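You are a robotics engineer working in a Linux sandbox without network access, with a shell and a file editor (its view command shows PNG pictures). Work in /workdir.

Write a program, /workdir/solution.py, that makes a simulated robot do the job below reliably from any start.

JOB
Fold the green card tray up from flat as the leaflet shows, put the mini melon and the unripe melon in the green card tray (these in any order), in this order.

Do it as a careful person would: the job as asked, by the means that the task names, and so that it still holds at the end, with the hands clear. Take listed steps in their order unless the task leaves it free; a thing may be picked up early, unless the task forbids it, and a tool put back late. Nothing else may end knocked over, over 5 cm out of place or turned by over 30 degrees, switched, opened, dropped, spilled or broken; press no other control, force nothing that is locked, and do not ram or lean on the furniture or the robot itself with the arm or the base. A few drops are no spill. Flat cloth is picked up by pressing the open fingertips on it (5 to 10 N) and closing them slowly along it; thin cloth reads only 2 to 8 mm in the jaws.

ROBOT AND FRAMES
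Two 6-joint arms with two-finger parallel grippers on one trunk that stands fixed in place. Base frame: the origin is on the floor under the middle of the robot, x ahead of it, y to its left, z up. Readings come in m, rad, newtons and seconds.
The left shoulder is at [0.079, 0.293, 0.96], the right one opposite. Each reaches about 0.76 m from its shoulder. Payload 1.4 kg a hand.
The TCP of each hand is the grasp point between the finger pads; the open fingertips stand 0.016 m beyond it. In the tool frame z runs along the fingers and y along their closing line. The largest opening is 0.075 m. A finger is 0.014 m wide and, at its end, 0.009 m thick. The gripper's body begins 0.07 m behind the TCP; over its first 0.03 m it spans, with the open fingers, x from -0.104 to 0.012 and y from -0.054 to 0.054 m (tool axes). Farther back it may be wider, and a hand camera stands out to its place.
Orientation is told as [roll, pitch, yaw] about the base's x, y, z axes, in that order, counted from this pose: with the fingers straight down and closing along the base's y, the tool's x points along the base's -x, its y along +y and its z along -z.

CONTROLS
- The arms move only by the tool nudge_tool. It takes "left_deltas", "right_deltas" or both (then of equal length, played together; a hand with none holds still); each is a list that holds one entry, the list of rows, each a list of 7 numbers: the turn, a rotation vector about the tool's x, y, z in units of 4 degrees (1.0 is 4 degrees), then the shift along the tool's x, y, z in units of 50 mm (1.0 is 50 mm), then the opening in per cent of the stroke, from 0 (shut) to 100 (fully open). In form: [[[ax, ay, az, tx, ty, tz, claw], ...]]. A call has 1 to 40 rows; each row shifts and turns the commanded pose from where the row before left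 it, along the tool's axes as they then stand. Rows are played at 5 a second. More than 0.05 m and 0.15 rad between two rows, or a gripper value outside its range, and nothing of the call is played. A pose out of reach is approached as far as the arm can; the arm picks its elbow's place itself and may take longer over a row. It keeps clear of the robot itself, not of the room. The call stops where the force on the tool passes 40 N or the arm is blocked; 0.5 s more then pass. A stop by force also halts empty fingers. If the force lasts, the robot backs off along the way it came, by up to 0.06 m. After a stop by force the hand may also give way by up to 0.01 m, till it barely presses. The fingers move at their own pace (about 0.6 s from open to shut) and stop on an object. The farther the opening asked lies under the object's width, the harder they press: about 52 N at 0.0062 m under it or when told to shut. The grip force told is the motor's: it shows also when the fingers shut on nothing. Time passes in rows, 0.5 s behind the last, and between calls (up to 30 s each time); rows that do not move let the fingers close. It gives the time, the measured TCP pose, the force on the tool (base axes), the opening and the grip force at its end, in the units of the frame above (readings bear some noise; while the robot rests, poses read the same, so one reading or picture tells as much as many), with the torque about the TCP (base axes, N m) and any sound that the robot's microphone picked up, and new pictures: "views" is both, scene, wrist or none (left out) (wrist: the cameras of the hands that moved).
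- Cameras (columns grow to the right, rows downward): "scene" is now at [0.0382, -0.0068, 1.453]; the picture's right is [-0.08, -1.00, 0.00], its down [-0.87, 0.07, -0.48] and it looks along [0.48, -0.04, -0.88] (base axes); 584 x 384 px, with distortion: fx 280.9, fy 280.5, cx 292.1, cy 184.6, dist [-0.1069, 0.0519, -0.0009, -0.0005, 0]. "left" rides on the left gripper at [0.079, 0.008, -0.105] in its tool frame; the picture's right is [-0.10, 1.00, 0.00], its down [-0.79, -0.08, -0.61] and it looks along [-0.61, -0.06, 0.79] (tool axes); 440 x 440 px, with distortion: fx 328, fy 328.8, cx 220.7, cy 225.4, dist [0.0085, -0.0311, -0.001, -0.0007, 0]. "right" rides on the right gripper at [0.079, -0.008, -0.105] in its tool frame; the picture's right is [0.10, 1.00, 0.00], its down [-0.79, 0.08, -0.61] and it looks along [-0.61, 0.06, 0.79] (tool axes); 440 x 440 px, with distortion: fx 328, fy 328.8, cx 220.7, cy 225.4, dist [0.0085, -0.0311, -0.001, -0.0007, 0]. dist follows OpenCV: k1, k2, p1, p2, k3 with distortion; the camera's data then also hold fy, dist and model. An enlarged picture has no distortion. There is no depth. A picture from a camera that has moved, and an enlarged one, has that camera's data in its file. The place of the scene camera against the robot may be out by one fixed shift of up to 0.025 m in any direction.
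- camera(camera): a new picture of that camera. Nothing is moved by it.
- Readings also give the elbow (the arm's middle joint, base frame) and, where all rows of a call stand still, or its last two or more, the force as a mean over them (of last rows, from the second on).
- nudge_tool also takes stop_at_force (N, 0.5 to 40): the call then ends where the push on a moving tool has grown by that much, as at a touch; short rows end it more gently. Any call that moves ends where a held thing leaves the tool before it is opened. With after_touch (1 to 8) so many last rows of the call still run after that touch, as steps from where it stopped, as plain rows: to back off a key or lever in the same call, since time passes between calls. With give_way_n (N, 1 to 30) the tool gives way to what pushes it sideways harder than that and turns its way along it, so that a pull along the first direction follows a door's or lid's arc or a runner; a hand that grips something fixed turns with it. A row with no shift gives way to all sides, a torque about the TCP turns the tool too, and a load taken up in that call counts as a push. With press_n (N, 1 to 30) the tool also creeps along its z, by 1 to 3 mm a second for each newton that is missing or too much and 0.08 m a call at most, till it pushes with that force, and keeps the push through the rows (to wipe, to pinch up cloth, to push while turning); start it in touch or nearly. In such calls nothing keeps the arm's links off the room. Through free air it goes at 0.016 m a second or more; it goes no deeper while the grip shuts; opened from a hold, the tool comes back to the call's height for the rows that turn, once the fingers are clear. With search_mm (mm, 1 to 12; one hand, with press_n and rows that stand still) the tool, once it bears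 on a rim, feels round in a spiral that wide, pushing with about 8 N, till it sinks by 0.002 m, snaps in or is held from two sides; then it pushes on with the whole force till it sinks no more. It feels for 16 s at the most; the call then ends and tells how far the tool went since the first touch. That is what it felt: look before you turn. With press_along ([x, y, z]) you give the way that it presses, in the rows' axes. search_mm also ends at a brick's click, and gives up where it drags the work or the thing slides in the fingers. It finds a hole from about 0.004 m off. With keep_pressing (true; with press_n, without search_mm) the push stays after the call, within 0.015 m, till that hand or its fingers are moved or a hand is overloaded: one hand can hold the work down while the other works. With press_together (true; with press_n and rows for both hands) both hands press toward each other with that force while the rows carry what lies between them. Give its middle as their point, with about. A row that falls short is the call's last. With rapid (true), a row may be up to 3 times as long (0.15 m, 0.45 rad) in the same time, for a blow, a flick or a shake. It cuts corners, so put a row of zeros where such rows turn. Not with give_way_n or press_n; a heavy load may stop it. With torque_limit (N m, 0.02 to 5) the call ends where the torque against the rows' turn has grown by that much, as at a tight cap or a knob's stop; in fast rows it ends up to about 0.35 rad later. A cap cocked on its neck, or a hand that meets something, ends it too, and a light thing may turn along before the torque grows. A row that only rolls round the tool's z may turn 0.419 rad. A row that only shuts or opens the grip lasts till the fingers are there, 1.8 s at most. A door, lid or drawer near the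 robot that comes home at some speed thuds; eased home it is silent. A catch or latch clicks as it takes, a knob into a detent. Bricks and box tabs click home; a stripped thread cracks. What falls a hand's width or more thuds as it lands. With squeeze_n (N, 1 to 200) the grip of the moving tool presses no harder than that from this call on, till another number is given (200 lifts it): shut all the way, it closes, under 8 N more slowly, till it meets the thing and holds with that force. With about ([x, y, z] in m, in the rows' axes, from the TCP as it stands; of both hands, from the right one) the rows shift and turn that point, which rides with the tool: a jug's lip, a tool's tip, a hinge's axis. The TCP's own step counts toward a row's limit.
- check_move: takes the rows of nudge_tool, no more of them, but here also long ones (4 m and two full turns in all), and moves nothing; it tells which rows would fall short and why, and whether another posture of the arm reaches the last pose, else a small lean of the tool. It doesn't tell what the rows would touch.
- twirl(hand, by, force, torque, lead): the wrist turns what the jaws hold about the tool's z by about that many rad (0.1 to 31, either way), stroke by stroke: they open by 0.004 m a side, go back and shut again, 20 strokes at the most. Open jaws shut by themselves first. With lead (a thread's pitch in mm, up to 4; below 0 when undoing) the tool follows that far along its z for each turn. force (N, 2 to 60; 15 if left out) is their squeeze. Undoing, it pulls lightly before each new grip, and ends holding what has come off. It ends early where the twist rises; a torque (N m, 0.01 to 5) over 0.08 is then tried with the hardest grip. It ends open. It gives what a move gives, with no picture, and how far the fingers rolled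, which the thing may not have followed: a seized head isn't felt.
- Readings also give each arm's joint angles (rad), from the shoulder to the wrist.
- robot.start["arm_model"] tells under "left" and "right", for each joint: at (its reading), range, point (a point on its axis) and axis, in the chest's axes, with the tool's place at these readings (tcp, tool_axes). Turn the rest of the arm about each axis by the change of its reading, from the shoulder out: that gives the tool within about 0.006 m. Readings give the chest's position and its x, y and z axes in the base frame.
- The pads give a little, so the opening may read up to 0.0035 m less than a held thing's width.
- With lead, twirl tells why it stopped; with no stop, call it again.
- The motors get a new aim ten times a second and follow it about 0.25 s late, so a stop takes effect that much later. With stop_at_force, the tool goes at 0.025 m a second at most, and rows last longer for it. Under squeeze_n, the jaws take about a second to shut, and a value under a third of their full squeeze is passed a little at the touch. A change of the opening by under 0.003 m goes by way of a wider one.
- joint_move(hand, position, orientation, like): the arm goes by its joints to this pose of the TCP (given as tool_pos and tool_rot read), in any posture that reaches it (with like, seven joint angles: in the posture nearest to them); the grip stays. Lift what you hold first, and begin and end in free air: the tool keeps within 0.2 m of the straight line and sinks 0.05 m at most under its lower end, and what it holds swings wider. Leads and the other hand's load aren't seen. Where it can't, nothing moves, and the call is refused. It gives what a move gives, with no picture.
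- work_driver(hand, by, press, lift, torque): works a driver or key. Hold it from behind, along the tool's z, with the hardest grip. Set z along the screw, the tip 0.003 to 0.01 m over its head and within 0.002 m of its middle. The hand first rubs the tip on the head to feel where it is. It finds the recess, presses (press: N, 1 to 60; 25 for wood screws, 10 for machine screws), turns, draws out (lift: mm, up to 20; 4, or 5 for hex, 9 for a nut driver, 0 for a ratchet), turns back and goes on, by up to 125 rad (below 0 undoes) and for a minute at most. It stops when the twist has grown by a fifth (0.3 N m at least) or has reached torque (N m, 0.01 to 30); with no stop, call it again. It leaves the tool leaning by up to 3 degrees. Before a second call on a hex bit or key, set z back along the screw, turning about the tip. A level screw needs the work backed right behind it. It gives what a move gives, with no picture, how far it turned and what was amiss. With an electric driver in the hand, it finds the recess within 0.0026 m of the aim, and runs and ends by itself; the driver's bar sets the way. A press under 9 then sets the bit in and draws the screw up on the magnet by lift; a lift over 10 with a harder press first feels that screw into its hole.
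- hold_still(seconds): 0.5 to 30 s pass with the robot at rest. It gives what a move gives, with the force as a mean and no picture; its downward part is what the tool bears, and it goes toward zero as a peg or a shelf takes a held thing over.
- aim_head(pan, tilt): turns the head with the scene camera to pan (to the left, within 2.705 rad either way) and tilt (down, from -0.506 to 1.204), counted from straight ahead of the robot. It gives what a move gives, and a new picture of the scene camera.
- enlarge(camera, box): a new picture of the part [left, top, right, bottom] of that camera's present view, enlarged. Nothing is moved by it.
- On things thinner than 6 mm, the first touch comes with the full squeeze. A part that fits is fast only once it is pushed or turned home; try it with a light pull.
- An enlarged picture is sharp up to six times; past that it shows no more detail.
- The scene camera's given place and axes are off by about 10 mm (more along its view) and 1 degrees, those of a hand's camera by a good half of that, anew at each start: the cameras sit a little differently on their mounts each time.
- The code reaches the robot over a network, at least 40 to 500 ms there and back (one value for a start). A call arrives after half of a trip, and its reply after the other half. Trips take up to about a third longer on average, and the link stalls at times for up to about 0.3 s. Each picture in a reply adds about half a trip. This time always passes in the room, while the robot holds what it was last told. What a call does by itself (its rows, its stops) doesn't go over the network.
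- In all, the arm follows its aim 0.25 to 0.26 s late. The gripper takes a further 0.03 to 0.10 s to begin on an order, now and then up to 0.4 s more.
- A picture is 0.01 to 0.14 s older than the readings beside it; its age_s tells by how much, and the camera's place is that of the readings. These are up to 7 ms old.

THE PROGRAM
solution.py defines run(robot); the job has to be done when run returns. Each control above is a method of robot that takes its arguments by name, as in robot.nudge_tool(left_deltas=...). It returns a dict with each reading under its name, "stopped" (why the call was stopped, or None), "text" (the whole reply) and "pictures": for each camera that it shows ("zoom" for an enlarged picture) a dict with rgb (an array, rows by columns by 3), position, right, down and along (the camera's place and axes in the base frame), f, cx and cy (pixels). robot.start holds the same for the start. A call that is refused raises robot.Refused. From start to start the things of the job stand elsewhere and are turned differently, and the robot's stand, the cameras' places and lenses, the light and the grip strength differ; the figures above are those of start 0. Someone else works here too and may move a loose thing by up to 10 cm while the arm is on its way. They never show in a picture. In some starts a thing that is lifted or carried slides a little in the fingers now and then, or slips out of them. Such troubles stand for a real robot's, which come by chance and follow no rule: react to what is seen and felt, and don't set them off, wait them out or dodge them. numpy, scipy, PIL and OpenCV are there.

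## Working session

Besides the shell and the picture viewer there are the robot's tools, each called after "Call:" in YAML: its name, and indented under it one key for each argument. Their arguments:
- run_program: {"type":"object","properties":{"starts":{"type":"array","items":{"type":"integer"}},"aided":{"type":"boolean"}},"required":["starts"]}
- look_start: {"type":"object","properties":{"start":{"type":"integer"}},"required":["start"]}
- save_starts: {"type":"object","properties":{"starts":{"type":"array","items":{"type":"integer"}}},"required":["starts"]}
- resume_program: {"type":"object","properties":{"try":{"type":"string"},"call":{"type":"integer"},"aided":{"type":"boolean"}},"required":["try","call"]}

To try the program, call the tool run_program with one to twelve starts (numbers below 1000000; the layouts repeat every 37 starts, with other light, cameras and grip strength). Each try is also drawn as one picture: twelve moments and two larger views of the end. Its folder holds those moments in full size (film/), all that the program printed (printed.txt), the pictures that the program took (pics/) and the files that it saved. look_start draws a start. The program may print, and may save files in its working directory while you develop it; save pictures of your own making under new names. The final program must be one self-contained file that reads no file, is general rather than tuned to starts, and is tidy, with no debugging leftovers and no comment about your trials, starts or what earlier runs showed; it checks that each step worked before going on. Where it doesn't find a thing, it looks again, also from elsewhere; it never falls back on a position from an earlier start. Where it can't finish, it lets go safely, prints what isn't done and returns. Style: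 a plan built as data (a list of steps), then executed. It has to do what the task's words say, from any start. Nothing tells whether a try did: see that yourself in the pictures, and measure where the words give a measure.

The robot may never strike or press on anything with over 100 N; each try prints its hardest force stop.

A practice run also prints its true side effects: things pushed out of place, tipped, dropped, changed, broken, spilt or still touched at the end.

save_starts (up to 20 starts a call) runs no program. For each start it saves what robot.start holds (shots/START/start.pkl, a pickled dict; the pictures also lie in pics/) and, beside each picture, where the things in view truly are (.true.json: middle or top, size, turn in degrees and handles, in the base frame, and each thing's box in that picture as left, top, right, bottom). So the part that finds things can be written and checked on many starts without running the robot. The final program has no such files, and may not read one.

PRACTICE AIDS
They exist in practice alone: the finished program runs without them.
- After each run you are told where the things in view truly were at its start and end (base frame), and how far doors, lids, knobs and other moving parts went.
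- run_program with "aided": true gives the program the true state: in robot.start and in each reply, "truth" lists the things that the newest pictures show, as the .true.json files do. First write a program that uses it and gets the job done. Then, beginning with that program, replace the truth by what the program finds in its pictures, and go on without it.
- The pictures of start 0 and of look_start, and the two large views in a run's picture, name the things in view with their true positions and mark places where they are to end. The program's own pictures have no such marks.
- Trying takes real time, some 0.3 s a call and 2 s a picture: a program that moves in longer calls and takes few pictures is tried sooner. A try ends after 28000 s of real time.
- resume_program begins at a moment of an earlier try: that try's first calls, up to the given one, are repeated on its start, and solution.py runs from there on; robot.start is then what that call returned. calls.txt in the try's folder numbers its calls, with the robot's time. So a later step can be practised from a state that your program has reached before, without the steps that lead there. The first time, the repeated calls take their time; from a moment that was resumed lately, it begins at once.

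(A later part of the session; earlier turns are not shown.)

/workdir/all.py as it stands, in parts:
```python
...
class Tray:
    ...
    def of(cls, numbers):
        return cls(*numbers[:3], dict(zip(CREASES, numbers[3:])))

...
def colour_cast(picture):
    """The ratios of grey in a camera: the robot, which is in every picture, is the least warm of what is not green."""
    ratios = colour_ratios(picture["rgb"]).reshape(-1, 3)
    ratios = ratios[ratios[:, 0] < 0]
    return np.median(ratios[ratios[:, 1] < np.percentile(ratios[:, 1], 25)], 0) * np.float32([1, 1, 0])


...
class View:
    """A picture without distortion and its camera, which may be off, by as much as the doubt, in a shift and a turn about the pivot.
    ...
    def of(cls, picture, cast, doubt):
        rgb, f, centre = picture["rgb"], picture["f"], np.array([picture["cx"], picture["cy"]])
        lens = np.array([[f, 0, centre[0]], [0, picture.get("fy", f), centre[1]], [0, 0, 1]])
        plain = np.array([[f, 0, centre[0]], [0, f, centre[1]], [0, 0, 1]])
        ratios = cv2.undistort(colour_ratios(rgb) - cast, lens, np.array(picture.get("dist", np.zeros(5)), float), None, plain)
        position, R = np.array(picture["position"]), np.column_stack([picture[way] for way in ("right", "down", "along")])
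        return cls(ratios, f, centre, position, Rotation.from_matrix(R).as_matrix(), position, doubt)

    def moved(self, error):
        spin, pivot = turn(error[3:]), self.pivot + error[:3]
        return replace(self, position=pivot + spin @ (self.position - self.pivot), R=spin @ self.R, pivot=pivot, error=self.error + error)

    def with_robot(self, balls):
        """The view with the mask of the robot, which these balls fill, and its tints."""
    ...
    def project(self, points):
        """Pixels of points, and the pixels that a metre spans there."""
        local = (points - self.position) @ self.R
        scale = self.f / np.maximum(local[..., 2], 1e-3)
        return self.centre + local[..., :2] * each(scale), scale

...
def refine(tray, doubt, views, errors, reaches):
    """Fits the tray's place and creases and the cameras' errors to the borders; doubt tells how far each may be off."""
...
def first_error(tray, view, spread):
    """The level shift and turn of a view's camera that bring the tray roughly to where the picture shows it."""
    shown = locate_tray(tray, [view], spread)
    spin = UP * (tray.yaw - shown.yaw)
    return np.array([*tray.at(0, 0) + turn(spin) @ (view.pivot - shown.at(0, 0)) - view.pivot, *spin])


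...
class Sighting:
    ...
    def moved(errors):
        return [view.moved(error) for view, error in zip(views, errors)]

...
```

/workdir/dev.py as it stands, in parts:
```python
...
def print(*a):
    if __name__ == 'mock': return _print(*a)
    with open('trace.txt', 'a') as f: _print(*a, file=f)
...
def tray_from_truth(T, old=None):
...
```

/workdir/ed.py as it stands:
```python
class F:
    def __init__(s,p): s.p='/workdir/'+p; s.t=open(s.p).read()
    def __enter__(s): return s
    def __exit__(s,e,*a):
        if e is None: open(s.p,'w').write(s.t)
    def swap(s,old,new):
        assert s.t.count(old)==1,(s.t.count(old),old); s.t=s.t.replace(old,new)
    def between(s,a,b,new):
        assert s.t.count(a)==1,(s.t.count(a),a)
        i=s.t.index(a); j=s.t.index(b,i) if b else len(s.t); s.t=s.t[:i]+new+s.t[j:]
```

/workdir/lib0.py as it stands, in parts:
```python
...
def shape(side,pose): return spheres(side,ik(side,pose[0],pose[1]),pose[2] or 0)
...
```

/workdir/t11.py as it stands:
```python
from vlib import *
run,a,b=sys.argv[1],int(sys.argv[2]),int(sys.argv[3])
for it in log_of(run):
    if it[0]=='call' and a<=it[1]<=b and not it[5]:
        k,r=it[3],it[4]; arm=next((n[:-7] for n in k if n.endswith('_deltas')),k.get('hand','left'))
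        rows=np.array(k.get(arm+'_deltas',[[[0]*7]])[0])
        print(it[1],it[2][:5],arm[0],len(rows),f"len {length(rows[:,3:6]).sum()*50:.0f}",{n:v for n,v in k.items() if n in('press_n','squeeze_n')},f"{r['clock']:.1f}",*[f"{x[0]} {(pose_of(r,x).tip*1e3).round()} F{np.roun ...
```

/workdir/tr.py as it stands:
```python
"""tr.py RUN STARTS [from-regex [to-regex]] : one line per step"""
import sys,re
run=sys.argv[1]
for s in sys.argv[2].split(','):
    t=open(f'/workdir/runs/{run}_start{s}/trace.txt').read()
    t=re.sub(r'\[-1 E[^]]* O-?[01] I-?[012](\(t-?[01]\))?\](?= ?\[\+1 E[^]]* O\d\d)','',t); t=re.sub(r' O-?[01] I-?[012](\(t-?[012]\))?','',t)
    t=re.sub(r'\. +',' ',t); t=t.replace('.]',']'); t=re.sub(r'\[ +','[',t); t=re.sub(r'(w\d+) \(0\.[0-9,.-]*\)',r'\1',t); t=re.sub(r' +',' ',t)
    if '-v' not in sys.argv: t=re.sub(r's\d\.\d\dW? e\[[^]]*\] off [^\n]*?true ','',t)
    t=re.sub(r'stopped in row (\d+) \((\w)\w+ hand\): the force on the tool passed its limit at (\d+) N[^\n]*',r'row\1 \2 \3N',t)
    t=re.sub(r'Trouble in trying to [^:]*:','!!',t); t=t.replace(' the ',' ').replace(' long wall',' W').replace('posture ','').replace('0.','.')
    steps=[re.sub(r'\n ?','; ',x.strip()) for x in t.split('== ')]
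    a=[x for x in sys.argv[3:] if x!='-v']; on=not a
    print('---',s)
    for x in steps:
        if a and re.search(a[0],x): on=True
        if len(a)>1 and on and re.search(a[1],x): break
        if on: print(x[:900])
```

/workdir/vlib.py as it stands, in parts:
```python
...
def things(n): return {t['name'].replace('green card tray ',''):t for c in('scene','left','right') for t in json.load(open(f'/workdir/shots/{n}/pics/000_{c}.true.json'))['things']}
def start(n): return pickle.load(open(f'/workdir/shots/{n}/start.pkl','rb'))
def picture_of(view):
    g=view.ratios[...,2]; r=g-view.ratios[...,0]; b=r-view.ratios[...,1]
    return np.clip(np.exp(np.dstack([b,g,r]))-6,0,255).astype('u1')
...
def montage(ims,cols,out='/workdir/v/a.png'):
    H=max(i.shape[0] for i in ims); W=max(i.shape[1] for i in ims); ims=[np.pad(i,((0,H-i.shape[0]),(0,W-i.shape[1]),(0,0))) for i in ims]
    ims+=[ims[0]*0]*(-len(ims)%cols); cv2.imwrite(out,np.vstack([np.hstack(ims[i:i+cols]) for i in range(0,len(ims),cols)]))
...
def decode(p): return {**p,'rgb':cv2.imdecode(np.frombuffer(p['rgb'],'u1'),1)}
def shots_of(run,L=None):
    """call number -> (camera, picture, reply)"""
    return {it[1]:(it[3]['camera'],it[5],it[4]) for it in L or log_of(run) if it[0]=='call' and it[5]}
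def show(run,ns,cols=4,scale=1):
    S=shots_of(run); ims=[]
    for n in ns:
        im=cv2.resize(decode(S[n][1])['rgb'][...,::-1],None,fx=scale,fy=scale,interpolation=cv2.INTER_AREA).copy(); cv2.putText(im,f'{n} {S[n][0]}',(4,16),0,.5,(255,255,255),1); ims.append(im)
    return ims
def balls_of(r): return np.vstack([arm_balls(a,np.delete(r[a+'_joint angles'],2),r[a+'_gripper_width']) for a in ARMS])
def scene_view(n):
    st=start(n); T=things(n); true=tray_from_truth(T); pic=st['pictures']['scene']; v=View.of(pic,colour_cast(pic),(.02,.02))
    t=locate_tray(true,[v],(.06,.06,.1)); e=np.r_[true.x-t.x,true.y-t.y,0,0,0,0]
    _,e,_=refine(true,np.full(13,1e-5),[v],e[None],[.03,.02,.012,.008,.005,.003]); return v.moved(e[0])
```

```bash
cd /workdir && python3 - <<'EOF'
from ed import F
with F('tr.py') as f:
    f.swap("""    if '-v' not in sys.argv: t=re.sub(r's\\d\\.\\d\\dW? e\\[[^]]*\\] off [^\\n]*?true ','',t)""",
    """    if '-v' not in sys.argv: t=re.sub(r' ?s0\\.[789]\\d d\\[[^]]*\\]( off \\d+mm)? ?',' ',t); t=re.sub(r' aim \\w *\\n','',t); t=re.sub(r' ?s(0\\.\\d\\dW?) d\\[[^]]*\\]',r' s\\1',t)""")
EOF
python3 tr.py 051 37,42 | cut -c1-700
```

```text
--- 37
survey (.287,.053,-44) W0,-3 share .88 8mm scene [-5 4 -1 4 -1 -25] mounts {'l': [-9.0, 2.0, 1.0], 'r': [1.0, .0, -3.0]}; melons m [.766 -.13 .771] off [2 -6 -1] -0 u [.669 -.155 .771] off [1 -6 -1] -6; leaflet [.537 .264] 53 [-.005 .006]
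#23 drag to (.347,.083,-44) W; SEE l (.338,.085,-40) W0,-2 s.91W off 7mm
#36 107s lift far W; hold [42 -27] l at [43 136 -3] z(.13,.10) x179; at edge 0 dz -3 True l [43 145 -1] F[2 8 4] w.3; lifted l [44 125 41] F[3 10 -0] w.3 (.336,.091,-40) W0,41 ; SEE l (.340,.086,-40) W1,13 [-1 E1,0] [+1 E1,0] W+-4
#60 154s lift near W; aim l W+-4; aim r W+-4; hold [85 25] r at [84 -134 -6] z(-.13,-.10) x179; at edge 6 dz -2 True r [86 -137 2] F[-1 -10 -0] w.0; lifted r [86 -115 49] F[-1 -12 1] w.0 (.336,.091,-40) W49,17 ; SEE r (.339,.086,-40) W21,12 [-1 E1,0] [+1 E3,0] W+-5
#87 209s fold near W; aim l W+-4; aim r W+-4; hold [0 24] r at [72 -127 -3] z(-.19,.23) x-177; STOP #105 row22 r 42N; !! right hand was stopped: row22 r 42N; SEE l (.339,.085,-40) W41,13 [-1 E-12,0 O1 I-3(t-0)] E---12
#116 271s fold near W; aim l E---9; aim r E---9; hold [-0 23] r at [73 -116 16] z(-.19,.23) x-177; STOP #131 row22 r 42N; !! right hand was stopped: row22 r 42N; SEE l (.339,.084,-40) W45,14 [-1 E-12,-1 O1 I-3(t-0)] E---9
#142 329s fold near W; aim l E---8; aim r E---8; hold [0 24] r at [72 -113 19] z(-.19,.23) x-177; STOP #157 row22 r 41N; !! right hand was stopped: row22 r 41N; SEE l (.339,.083,-40) W46,14 [-1 E-12,-1 O1 I-4(t-0)] E---8
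#168 387s fold near W; aim l E---8; aim r E---8; hold [0 24] r at [72 -112 20] z(-.19,.23) x-177; STOP #183 row22 r 41N; !! right hand was stopped: row22 r 41N; SEE l (.339,.082,-40) W47,15 [-1 E-12,-1 O2 I-5(t-0)] E---8; Stopped: could not fold near W Not done: raise Ws; turn ears in; close right end; close left end; put melons in tray.
--- 42
survey (.321,.112,-34) W0,-2 share .91 10mm scene [-2 8 9 7 -5 -42] mounts {'l': [3.0, 2.0, 7.0], 'r': [3.0, -5.0, -5.0]}; melons m [.728 -.057 .771] off [2 -9 -1] -1 u [.644 -.11 .772] off [1 -8 -0] -0; leaflet [.559 .22 ] 61 [-.008 .004]
#23 32s lift far W; hold [46 -28] l at [47 130 -2] z(.00,.10) x180; at edge 5 dz -1 True l [47 134 -0] F[-3 4 4] w.0; lifted l [47 117 42] F[4 9 0] w.0 (.315,.112,-33) W0,41 ; SEE l (.322,.113,-34) W-1,14 [+1 E0,-2]
#46 drag to (.352,.173,-34) W; SEE l (.350,.167,-32) W-1,14 [+1 E-1,-2] s.89W off 12mm
#63 176s lift near W; hold [85 25] r at [78 -130 3] z(-.13,-.10) x179; at edge 6 dz 3 True r [80 -133 7] F[1 -6 -0] w.0; lifted r [79 -112 53] F[0 -12 1] w.0 (.341,.168,-31) W49,16 ; SEE r (.348,.167,-32) W20,13 [+1 E-2,-3 O0 I-3(t-0)]
#88 214s fold near W; hold [2 26] r at [68 -127 10] z(-.19,.23) x-177; pushed r [66 -73 41] F[2 -14 27] w.0 (.341,.167,-31) W92,16 [-1 E-29,0]; pushed -5 r [66 -73 41] F[2 -14 27] w.0 (.341,.167,-31) W92,16 [-1 E-29,0]; SEE r (.349,.168,-33) W91,13 [-1 E-25,2] [+1 E0,-4 O0 I-4(t-0)] E++-4
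#116 drag to (.349,.048,-63) W; aim l s.39W off 13mm W-+38 E---20; !! tray is not seen clearly; SEE l (.351,.164,-33) W91,20 [-1 E-26,9 O2 I-2(t-0)] [+1 E0,-10 O1 I-3(t-0)] s.46W off 12mm W-+37 W++4 E---20 E-++9 E++-10
#133 drag to (.351,.044,-63) W; aim l s.38W off 13mm W-+37 W++4 E---21 E-++9 E++-9; !! tray is not seen clearly; SEE l (.350,.164,-33) W91,20 [-1 E-26,10 O2 I-2(t-0)] [+1 E0,-10 O1 I-3(t-0)] s.47W off 12mm W-+38 W++4 E---20 E-++10 E++-10
#147 drag to (.350,.044,-63) W; aim l s.36W off 13mm W-+38 W++4 E---21 E-++10 E++-9; !! tray is not seen clearly; SEE l (.351,.164,-33) W91,20 [-1 E-26,11 O3 I-2(t-0)] [+1 E0,-11 O1 I-3(t-0)] s.47W off 12mm W-+38 W++4 E---21 E-++11 E++-11
#161 drag to (.351,.044,-63) W; aim l s.35W off 13mm W-+38 W++4 E---21 E-++11 E++-11; !! tray is not seen clearly; SEE l (.351,.164,-32) W91,19 [-1 E-26,11 O3 I-2(t-0)] [+1 E0,-12 O0 I-3(t-0)] s.47W off 12mm W-+38 E---21 E-++11 E++-12; Stopped: could not fold far W Not done: raise Ws; turn ears in; close right end; close left end; put melons in tray.
```

```bash
cd /workdir && cat > sh.py <<'EOF'
"""sh.py RUN_startN cols scale n1 n2 ... | a-b : montage of logged pictures"""
from vlib import *
run=sys.argv[1]; S=shots_of(run); ns=[]
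for a in sys.argv[4:]:
    if '-' in a: lo,hi=map(int,a.split('-')); ns+=[n for n in S if lo<=n<=hi]
    else: ns.append(int(a))
ims=[]
for n in ns:
    im=decode(S[n][1])['rgb'][...,::-1]; s=float(sys.argv[3])*440/max(im.shape[:2])
    im=cv2.resize(im,None,fx=s,fy=s,interpolation=cv2.INTER_AREA).copy(); cv2.putText(im,f'{n} {S[n][0]}',(4,16),0,.5,(255,255,255),1); ims.append(im)
montage(ims,int(sys.argv[2])); print(ns)
EOF
python3 sh.py 051_start42 3 1 88-116; python3 t11.py 051_start42 98 112 | cut -c1-190
```

```text
[88, 93, 94, 102, 103, 110, 111, 115, 116]
98 nudge l 5 len 0 {'press_n': 11.6} 235.7 l [365. 188. 742.] F[-2.  3. 13.] w0.1 g37 r [ 342. -286. 1068.] F[0. 0. 0.] w75.1 g0 
99 nudge l 5 len 0 {'press_n': 19.6} 237.5 l [364. 188. 741.] F[ 1.  6. 21.] w0.1 g37 r [ 342. -286. 1068.] F[ 0. -1.  1.] w75.1 g0 
100 nudge l 5 len 0 {'press_n': 24.0} 239.2 l [364. 188. 741.] F[ 2.  7. 24.] w0.1 g37 r [ 342. -286. 1068.] F[ 0. -0.  1.] w75.1 g0 
101 nudge r 10 len 351 {} 242.3 l [364. 188. 741.] F[-1.  6. 24.] w0.1 g38 r [334.  10. 899.] F[0. 0. 1.] w75.1 g0 
104 nudge r 2 len 0 {} 245.1 l [364. 188. 741.] F[-0.  7. 24.] w0.1 g37 r [334.  11. 898.] F[1. 1. 0.] w0.0 g37 
105 nudge r 5 len 131 {} 246.8 l [364. 188. 741.] F[ 1.  7. 24.] w0.1 g37 r [326.   3. 769.] F[-2. -1.  2.] w0.0 g37 
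106 nudge r 2 len 11 {} 248.0 l [364. 188. 741.] F[-1.  8. 24.] w0.1 g38 r [325.   3. 758.] F[-0. -1.  0.] w0.0 g36 
107 nudge r 2 len 8 {} 249.1 l [364. 188. 741.] F[-1.  7. 24.] w0.1 g37 r [325.   3. 751.] F[-0. -1.  2.] w0.0 g36 
108 nudge r 2 len 5 {} 250.3 l [364. 188. 741.] F[-0.  7. 24.] w0.1 g37 r [324.   4. 749.] F[-2. -3.  7.] w0.0 g37 
109 nudge r 22 len 168 {} 255.4 l [364. 188. 740.] F[ 0.  8. 25.] w0.1 g38 r [365.  70. 781.] F[ -6. -13.  27.] w0.0 g37 
112 hold_ l 1 len 0 {} 264.9 l [364. 188. 740.] F[-0.  8. 25.] w0.1 g37 r [365.  70. 781.] F[ -4. -10.  26.] w0.0 g36 
```

View /workdir/v/a.png

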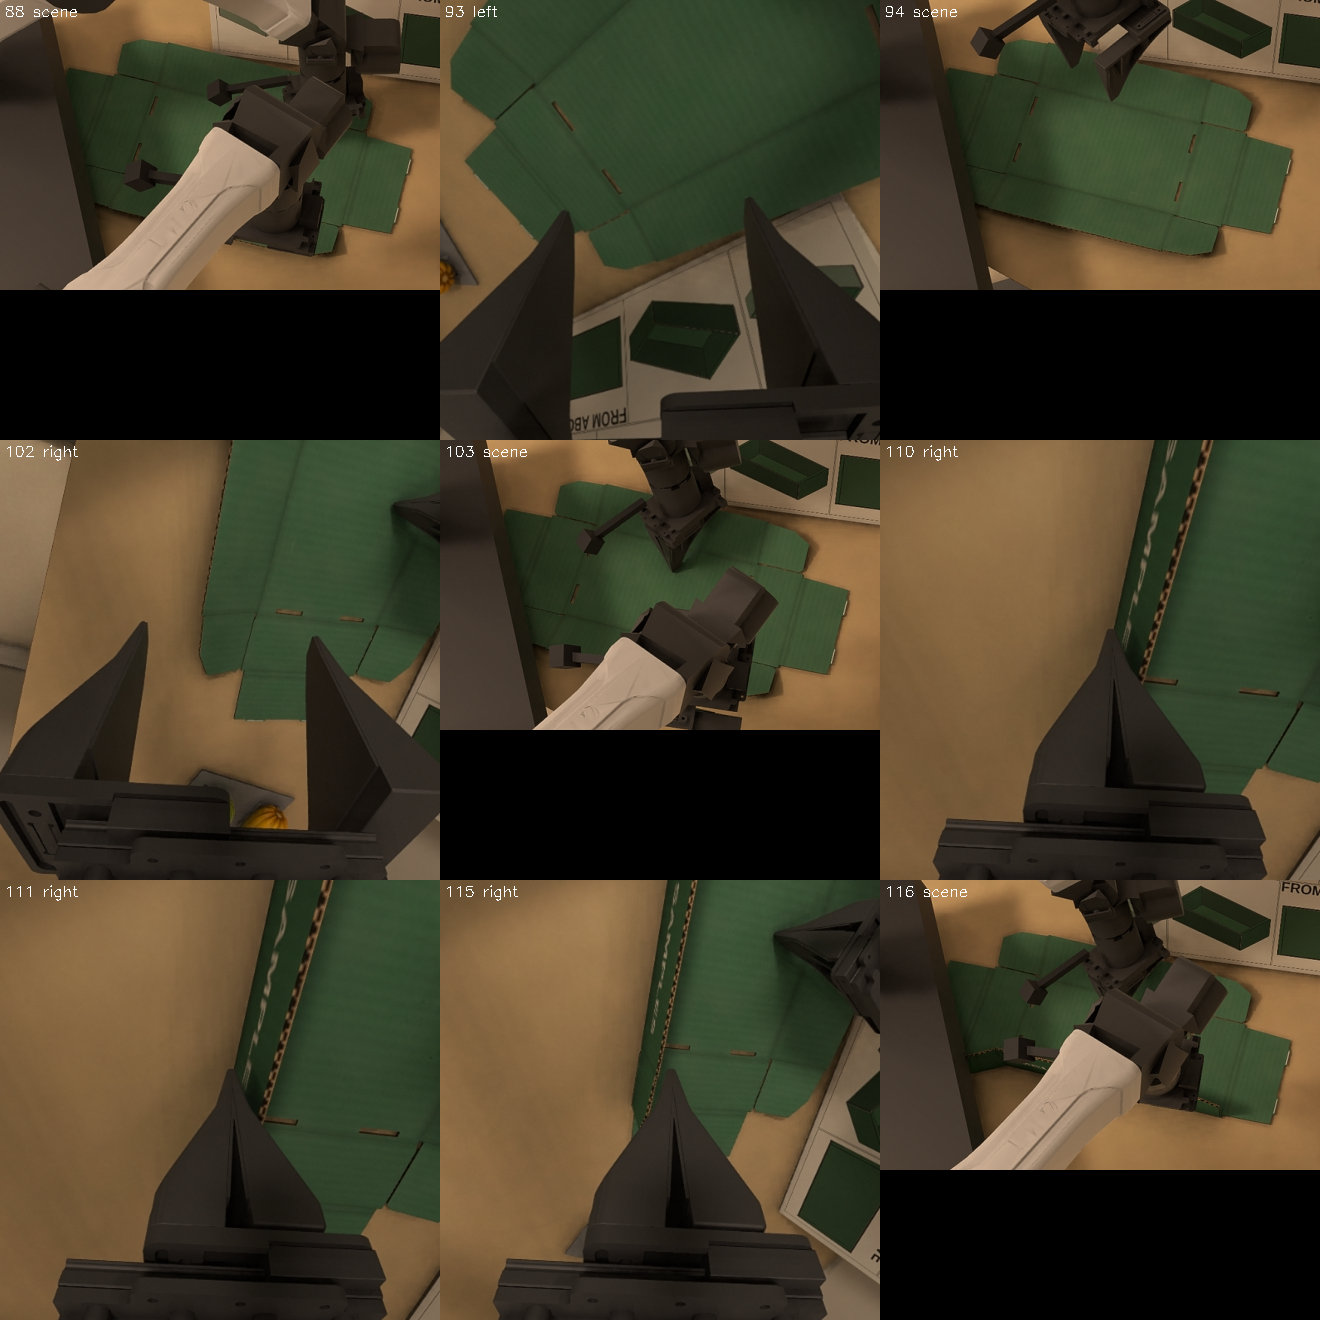

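```bash
cd /workdir && ls runs/051_start42/film runs/051_start42 | head -40; python3 - <<'EOF'
import cv2,glob
for f in sorted(glob.glob('/workdir/runs/051_start42/film/*'))[:20]: print(f[-30:],cv2.imread(f).shape if f.endswith('png') else '')
EOF
```

```text
runs/051_start42:
calls.txt
film
film.png
log00.pkl
pics
printed.txt
solution.py
trace.txt

runs/051_start42/film:
00_0s.png
01_19s.png
02_50s.png
03_94s.png
04_113s.png
05_176s.png
06_210s.png
07_265s.png
08_323s.png
09_369s.png
10_451s.png
11_469s.png
uns/051_start42/film/00_0s.png (400, 640, 3)
ns/051_start42/film/01_19s.png (400, 640, 3)
ns/051_start42/film/02_50s.png (400, 640, 3)
ns/051_start42/film/03_94s.png (400, 640, 3)
s/051_start42/film/04_113s.png (400, 640, 3)
s/051_start42/film/05_176s.png (400, 640, 3)
s/051_start42/film/06_210s.png (400, 640, 3)
s/051_start42/film/07_265s.png (400, 640, 3)
s/051_start42/film/08_323s.png (400, 640, 3)
s/051_start42/film/09_369s.png (400, 640, 3)
s/051_start42/film/10_451s.png (400, 640, 3)
s/051_start42/film/11_469s.png (400, 640, 3)
```

View /workdir/runs/051_start37/film.png

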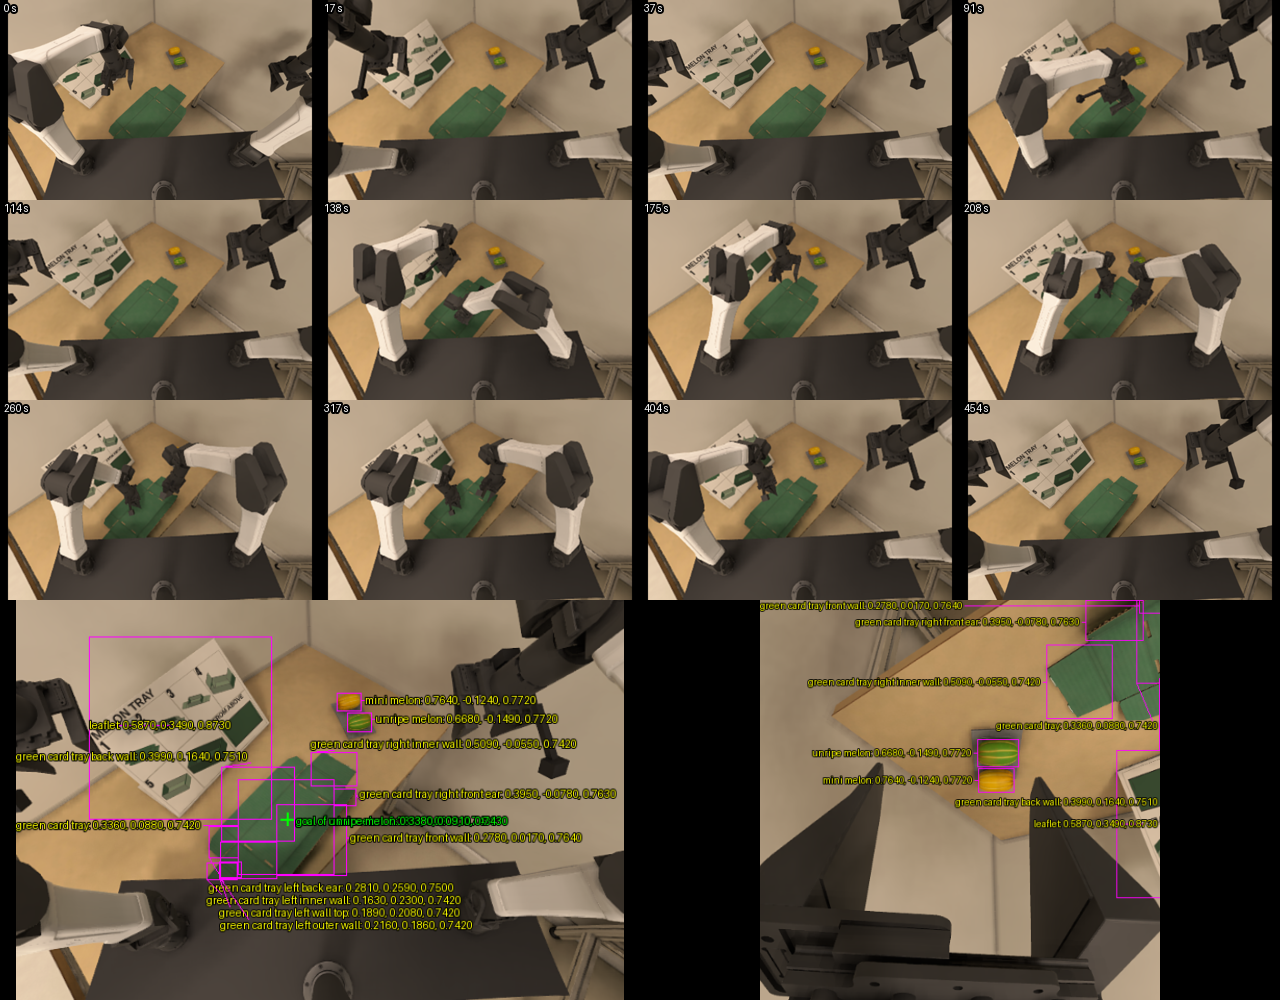

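```bash
cd /workdir && cat > t20.py <<'EOF'
from vlib import *
# overlay the plate box on scene pictures that look at it from the side
rows=[]
for n in range(37):
    p=start(n)['pictures']['scene']; rows.append((n,np.round(p['position'],2)))
print([(n,p.tolist()) for n,p in rows if p[0]>0.25])
EOF
python3 t20.py
```

```text
[(6, [0.32, 0.31, 1.78]), (8, [0.32, 0.08, 1.84]), (9, [0.3, -0.34, 1.81]), (10, [0.26, 0.18, 1.8]), (11, [0.29, -0.17, 1.86]), (15, [0.39, -0.24, 1.83]), (19, [0.27, 0.19, 1.79]), (26, [0.36, 0.39, 1.69]), (27, [0.34, -0.08, 1.78]), (28, [0.26, -0.27, 1.75]), (29, [0.6, -0.27, 1.74]), (30, [0.35, -0.11, 1.84]), (32, [0.26, -0.06, 1.79]), (33, [0.55, -0.19, 1.77]), (34, [0.5, -0.23, 1.75]), (35, [0.26, -0.24, 1.78])]
```

```bash
cd /workdir && cat > t20.py <<'EOF'
from vlib import *
C=[]
for run in sorted(glob.glob('runs/051*')):
    run=run.split('/')[1]
    for n,(cam,p,r) in shots_of(run).items():
        if cam=='scene': continue
        R=np.column_stack([p[w] for w in('right','down','along')]); pos=np.array(p['position'])
        for y in(-.1,.1,.3):
            l=(np.array([.16,y,.83])-pos)@R
            if l[2]>0 and abs(l[0]/l[2])<.45 and abs(l[1]/l[2]+.25)<.3: C.append(((pos[2]-.83)/(pos[0]-.16+1e-3) if pos[0]>.2 else 99,run,n,p)); break
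C.sort(key=lambda c:c[0]); ims=[]
for s,run,n,p in C[:24:4]:
    p=decode(p); v=View.of(p,np.zeros(3),np.ones(6)); im=cv2.convertScaleAbs(picture_of(v),alpha=2)
    for z,c in((.895,(0,0,255)),(.84,(0,255,0)),(.80,(255,0,0)),(.74,(255,255,0))):
        for q in v.project(np.array([(.165,y,z) for y in np.arange(-.45,.46,.03)]))[0]: cv2.circle(im,q.astype(int).tolist(),2,c,-1)
    cv2.putText(im,f'{run} {n} {s:.2f}',(4,16),0,.5,(255,255,255),1); ims.append(im)
montage(ims,3)
EOF
python3 t20.py
```

```text
(no output)
```

View /workdir/v/a.png

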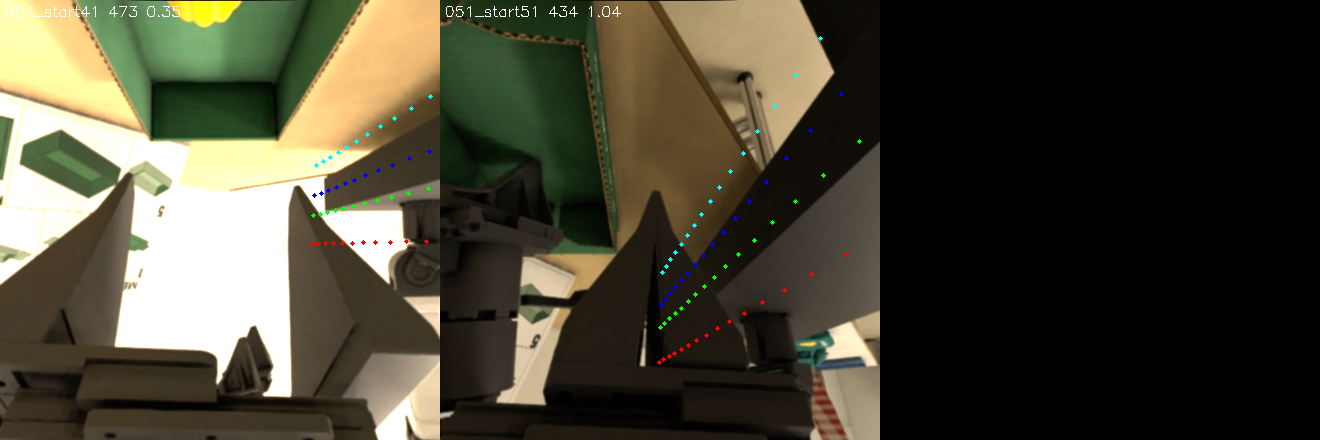

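```bash
cd /workdir && cat > t20.py <<'EOF'
from vlib import *
ims=[]
for n in (29,33,34,15,26,0):
    v=scene_view(n); P=np.array([(.16,y,z) for y in(-.42,.42) for z in(.74,.9)]+[(.0,0,.86)]); px=v.project(P)[0]
    lo=np.clip(px.min(0)-20,0,None).astype(int); hi=(px.max(0)+20).astype(int); im=picture_of(v)[lo[1]:hi[1],lo[0]:hi[0]]; s=min(660/im.shape[1],330/im.shape[0])
    im=cv2.convertScaleAbs(cv2.resize(im,None,fx=s,fy=s,interpolation=cv2.INTER_CUBIC),alpha=2.2)
    for z,c in((.86,(0,0,255)),(.78,(255,0,0))):
        for q in v.project(np.array([(.16,y,z) for y in np.arange(-.4,.41,.05)]))[0]: cv2.circle(im,((q-lo+.5)*s).astype(int).tolist(),2,c,-1)
    cv2.putText(im,f'{n} {v.position.round(2)}',(4,16),0,.5,(0,0,255),1); ims.append(im)
montage(ims,2)
EOF
python3 t20.py
```

```text
Traceback (most recent call last):
  File "/workdir/t20.py", line 4, in <module>
    v=scene_view(n); P=np.array([(.16,y,z) for y in(-.42,.42) for z in(.74,.9)]+[(.0,0,.86)]); px=v.project(P)[0]
  File "/workdir/vlib.py", line 43, in scene_view
    t=locate_tray(true,[v],(.06,.06,.1)); e=np.r_[true.x-t.x,true.y-t.y,0,0,0,0]
  File "all.py", line 1126, in locate_tray
    place, _ = best_placing(points, weights, [(view, view.card_map()) for view in views], (tray.x, tray.y, tray.yaw), spread)
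                                                     ~~~~~~~~~~~~~^^
  File "all.py", line 960, in card_map
    greenness, warmth = np.moveaxis(self.tints, -1, 0)
                        ~~~~~~~~~~~^^^^^^^^^^^^^^^^^^^
numpy.exceptions.AxisError: source: axis -1 is out of bounds for array of dimension 0
```

```bash
cd /workdir && python3 - <<'EOF'
from ed import F
with F('vlib.py') as f:
    f.between("def scene_view(n):","",'''def scene_view(n):
    st=start(n); T=things(n); true=tray_from_truth(T); pic=st['pictures']['scene']; v=View.of(pic,colour_cast(pic),np.full(6,.02)).with_robot(balls_of(st))
    _,e=refine(true,np.full(13,1e-5),[v],[first_error(true,v,(.06,.06,.1))],[.03,.02,.012,.008,.005,.003]); return v.moved(e[0])
''')
EOF
python3 t20.py
```

```text
(no output)
```

View /workdir/v/a.png

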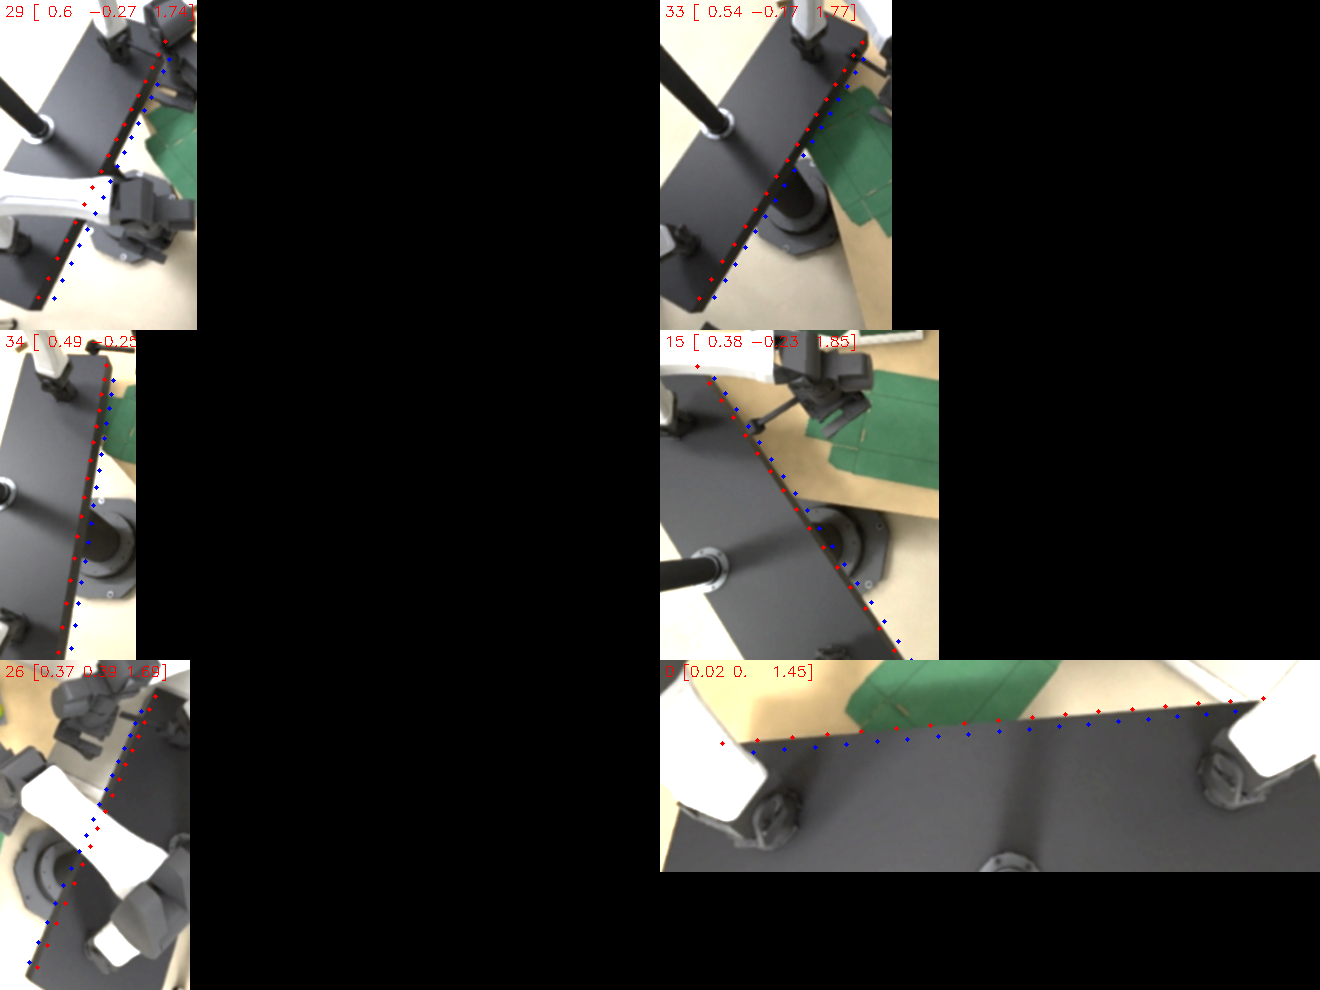

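```bash
cd /workdir; python3 tr.py 051 38 | sed -E 's/\[-1 E[^]]*\] ?//g; s/ w\.[0-9]//g' | cut -c1-520
```

```text
--- 38
survey (.439,.162,-92) W0,-1 [+1 E0,-1] share .92 12mm scene [17 -6 -2 16 0 -7] mounts {'l': [1.0, 1.0, -.0], 'r': [-8.0, 9.0, 12.0]}; melons m [.649 -.13 .777] off [1 -3 5] -1 u [.56 -.188 .785] off [-8 -3 13] -2; leaflet [.637 .162] 3 False
#23 31s lift far W; hold [46 -26] l at [25 128 -3] z(.13,.10) x-1; at edge -4 dz -2 True l [28 140 -2] F[-3 6 6]; lifted l [28 116 38] F[1 13 -2] (.431,.161,-91) W0,37 ; SEE l (.438,.162,-92) W3,15 [+1 E1,-2]
#47 drag to (.477,.128,-92) W; SEE l (.470,.130,-93) W2,15 [+1 E1,-2] s.92W off 9mm
#64 drag SWING .095 (.401,.105,-48) W; hold [93 -2] l at [-94 -7 -1] z(-.05,.13) x-22; STOP #81 row17 r 40N; SEE l (.457,.126,-87) W2,14 [+1 E1,-2] s.93W off 8mm
#89 drag to (.467,.137,-87) W
#89 drag SWING .095 (.418,.115,-62) W; hold [93 -1] l at [-95 -6 -0] z(-.03,.14) x-77; STOP #104 row17 r 40N; SEE l (.445,.121,-83) W2,14 [+1 E0,-2] s.94W off 10mm
#111 drag to (.453,.165,-83) W; SEE l (.453,.157,-83) W2,14 s.91W off 10mm
#126 drag SWING .095 (.414,.143,-58) W; hold [93 1] l at [-95 -7 -0] z(-.03,.14) x-77; STOP #141 row14 r 40N; SEE l (.449,.157,-82) W3,15 s.93W off 10mm
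#149 361s lift near W; aim r W-+4; hold [3 25] r at [44 -137 -1] z(-.25,-.10) x-1; SHORT call 165 .9s for 6 rows; !! right hand did not get down to its place; SEE l (.448,.157,-82) W2,14 
#175 drag to (.457,.171,-82) W; SEE l (.457,.169,-82) W1,14 [+1 E1,1] s.94W off 11mm
#188 drag SWING .095 (.418,.155,-57) W; hold [94 -1] l at [-95 -7 -0] z(-.03,.14) x-78; SEE l (.445,.170,-77) W3,14 s.94W off 11mm
#211 drag to (.452,.188,-77) W; SEE l (.450,.185,-77) W1,14 [+1 E0,2] s.94W off 10mm
#226 drag SWING .095 (.413,.167,-52) W; hold [93 1] l at [-96 -7 -0] z(-.03,.14) x-78; STOP #241 row13 r 40N; SEE l (.448,.187,-76) W3,14 s.93W off 10mm
#249 drag to (.454,.145,-76) W; SEE l (.448,.152,-76) W2,14 s.92W off 9mm
#264 drag SWING .095 (.411,.133,-51) W; hold [92 -2] l at [-96 -7 -0] z(-.03,.14) x-78; SEE l (.433,.143,-70) W3,14 s.94W off 11mm
#287 667s lift near W; hold [48 26] r at [75 -132 -3] z(-.13,-.10) x179; at edge 6 dz 1 True r [77 -136 5] F[-3 -3 -2]; lifted r [77 -113 51] F[3 -14 2] (.423,.144,-69) W51,14 ; SEE r (.428,.145,-70) W24,13 [+1 E1,1]
#313 707s fold near W; hold [53 26] r at [96 -131 11] z(-.36,.22) x34; pushed r [97 -40 40] F[1 -7 12] (.423,.144,-69) W142,14 [+1 E-13,0]; pushed -3 r [96 -37 34] F[1 -6 17] (.423,.144,-69) W148,14 [+1 E-31,0]; SEE r (.429,.146,-70) W90,14 [+1 E-22,1]
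#328 742s fold far W; hold [-4 -29] l at [-71 124 -3] z(.37,-.09) x-92; pushed l [-67 53 26] F[-1 9 7] (.422,.145,-69) W90,111 [+1 E-24,0]; pushed -1 l [-66 57 14] F[-0 9 7] (.422,.145,-69) W90,111 [+1 E-24,0]; SEE l (.431,.145,-69) W88,67 [+1 E-24,1]
#360 808s fold far W; hold [-4 -30] l at [-72 89 37] z(.37,-.09) x-92; pushed l [-67 53 24] F[-1 10 4] (.422,.145,-69) W90,112 [+1 E-24,0]; pushed -1 l [-66 57 11] F[0 8 6] (.421,.145,-69) W90,112 [+1 E-24,0]; SEE l (.431,.146,-69) W88,68 [+1 E-24,1]
#377 843s fold far W; hold [-4 -30] l at [-72 88 37] z(.37,-.09) x-92; pushed l [-67 53 23] F[-0 8 7] (.421,.146,-69) W90,111 [+1 E-24,0]; pushed -1 l [-67 57 12] F[-0 8 5] (.421,.146,-69) W90,111 [+1 E-24,0]; SEE l (.430,.147,-69) W88,68 [+1 E-24,1]
#394 877s fold far W; hold [-4 -30] l at [-72 88 37] z(.37,-.09) x-92; pushed l [-70 55 21] F[-0 8 4] (.421,.146,-69) W90,107 [+1 E-24,0]; pushed -1 l [-70 59 9] F[-1 7 4] (.421,.146,-69) W90,107 [+1 E-24,0]; SEE l (.430,.148,-69) W88,109 [+1 E-24,-4] E++-4
#411 912s turn in near ear of left end; aim l s.50W off 11mm W++43 E++-4; hold [-4 -29] l at [-165 -99 31] z(.32,.00) x-17; pushed l [-88 -63 49] F[-0 4 -1] (.420,.147,-68) W81,66 [+1 E-24,0]; SEE l (.427,.148,-69) W83,109 [+1 E-24,-4] s.62W off 10mm W++43 E++-4
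#428 945s turn in far ear of left end; aim l s.47W off 10mm W++43 E++-4; hold [-1 -27] l at [-170 53 27] z(.32,.00) x-33; !! left hand did not get down to its place; SEE l (.427,.149,-69) W81,53 [+1 E-24,-4 O2 I-2(t-0)] E++-4
#446 974s turn in far ear of left end; hold [40 -1] l at [-170 80 23] z(.00,.00) x-15; pushed l [-86 76 45] F[-2 -4 1] (.420,.148,-69) W81,54 [+1 E-24,0]; SEE l (.427,.147,-70) W82,54 [+1 E-21,-3 O2 I-3(t-0)]
#466 1018s turn in near ear of right end; hold [5 -1] r at [164 -92 27] z(-.17,-.00) x-164; pushed r [86 -56 46] F[-0 6 0] (.420,.148,-69) W78,54 [+1 E158,0]; SEE r (.424,.152,-70) W82,51 [+1 E96,1 O2 I-3(t-0)] W-+4
#490 drag to (.394,.152,-90) W; SEE l (.399,.149,-89) W91,54 [+1 E96,2 O1 I-3(t-0)] s.85W off 12mm
#506 1109s turn in far ear of right end; hold [-37 2] r at [166 87 27] z(-.32,-.00) x-147; pushed r [83 80 54] F[4 -7 1] (.390,.152,-88) W91,52 [+1 E94,163]; SEE r (.398,.154,-89) W90,56 [+1 E96,99]
#526 1150s straighten far W; hold [-39 -0] r at [95 106 43] z(-.19,.32) x-123; pushed r [97 90 57] F[4 4 -1] (.385,.154,-90) W91,68 [+1 E94,97]; SEE r (.395,.152,-91) W90,68 [+1 E96,99]
#537 1166s straighten far W; hold [-39 -1] r at [94 98 47] z(-.19,.16) x-149; pushed r [95 93 54] F[-2 11 -1] (.383,.154,-91) W90,67 [+1 E94,97]; SEE r (.393,.155,-92) W90,68 [+1 E96,100 O-2 I0(t-0)]
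#548 1182s lift flap of right end; hold [-39 1] r at [249 -1 -5] z(.10,.00) x-90; at edge 11 dz -2 True r [247 3 1] F[8 -1 1]; lifted r [217 2 79] F[7 -2 0] (.383,.154,-91) W90,66 [+1 E94,97 O25 I27(t14)]; SEE r (.391,.153,-92) W89,68 [+1 E96,100 O4 I-4(t-2)]
#564 1205s lift flap of right end; hold [-39 1] r at [249 -1 -4] z(.10,-.00) x-90; at edge 6 dz -2 True r [252 2 0] F[9 -1 0]; lifted r [213 4 80] F[2 -3 -0] (.383,.154,-91) W90,66 [+1 E94,97 O5 I0(t-0)]; SEE r (.391,.153,-92) W89,68 [+1 E95,100 O3 I1(t-0)]
#579 1245s lift flap of right end; hold [-39 1] r at [250 -1 -4] z(.10,-.00) x-90; at edge 7 dz -2 True r [252 1 2] F[10 -3 2]; lifted r [213 3 80] F[3 -3 0] (.383,.154,-91) W90,66 [+1 E94,97 O6 I0(t-0)]; SEE r (.391,.153,-92) W89,68 [+1 E95,100 O5 I-2(t-0)]
#594 1275s raise outer wall of right end; hold [-37 1] r at [250 -0 -4] z(-.20,.00) x-90; pushed r [99 1 105] F[5 -5 1] (.383,.153,-91) W90,65 [+1 E94,97 O90 I27(t20)]; SEE r (.392,.154,-92) W89,68 [+1 E93,99 O49 I15(t10)]
#610 1315s roll inner wall of right end over; hold [-37 0] r at [188 -1 93] z(-.00,.32) x-90; STOP #617 row29 r 45N; !! right hand was stopped: row29 r 45N; SEE l (.392,.153,-92) W89,68 [+1 E93,99 O49 I53(t20)]
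#628 1354s roll inner wall of right end over; hold [-79 2] r at [150 -1 94] z(.00,.00) x-90; STOP #642 row30 r 43N; !! right hand was stopped: row30 r 43N; SEE l (.392,.154,-92) W88,68 [+1 E93,99 O48 I60(t21)]
#653 1417s roll inner wall of right end over; hold [-78 1] r at [144 -1 93] z(.00,.00) x-90; STOP #667 row30 r 44N; !! right hand was stopped: row30 r 44N; SEE l (.393,.155,-92) W88,68 [+1 E93,99 O49 I61(t21)]
#678 1479s roll inner wall of right end over; hold [-78 3] r at [143 -1 93] z(.00,.00) x-90; STOP #692 row30 r 43N; !! right hand was stopped: row30 r 43N; SEE l (.393,.155,-92) W88,68 [+1 E93,99 O49 I62(t21)] ; Stopped: could not roll inner wall of right end over Not done: close right end; close left end; put melons in tray.
```

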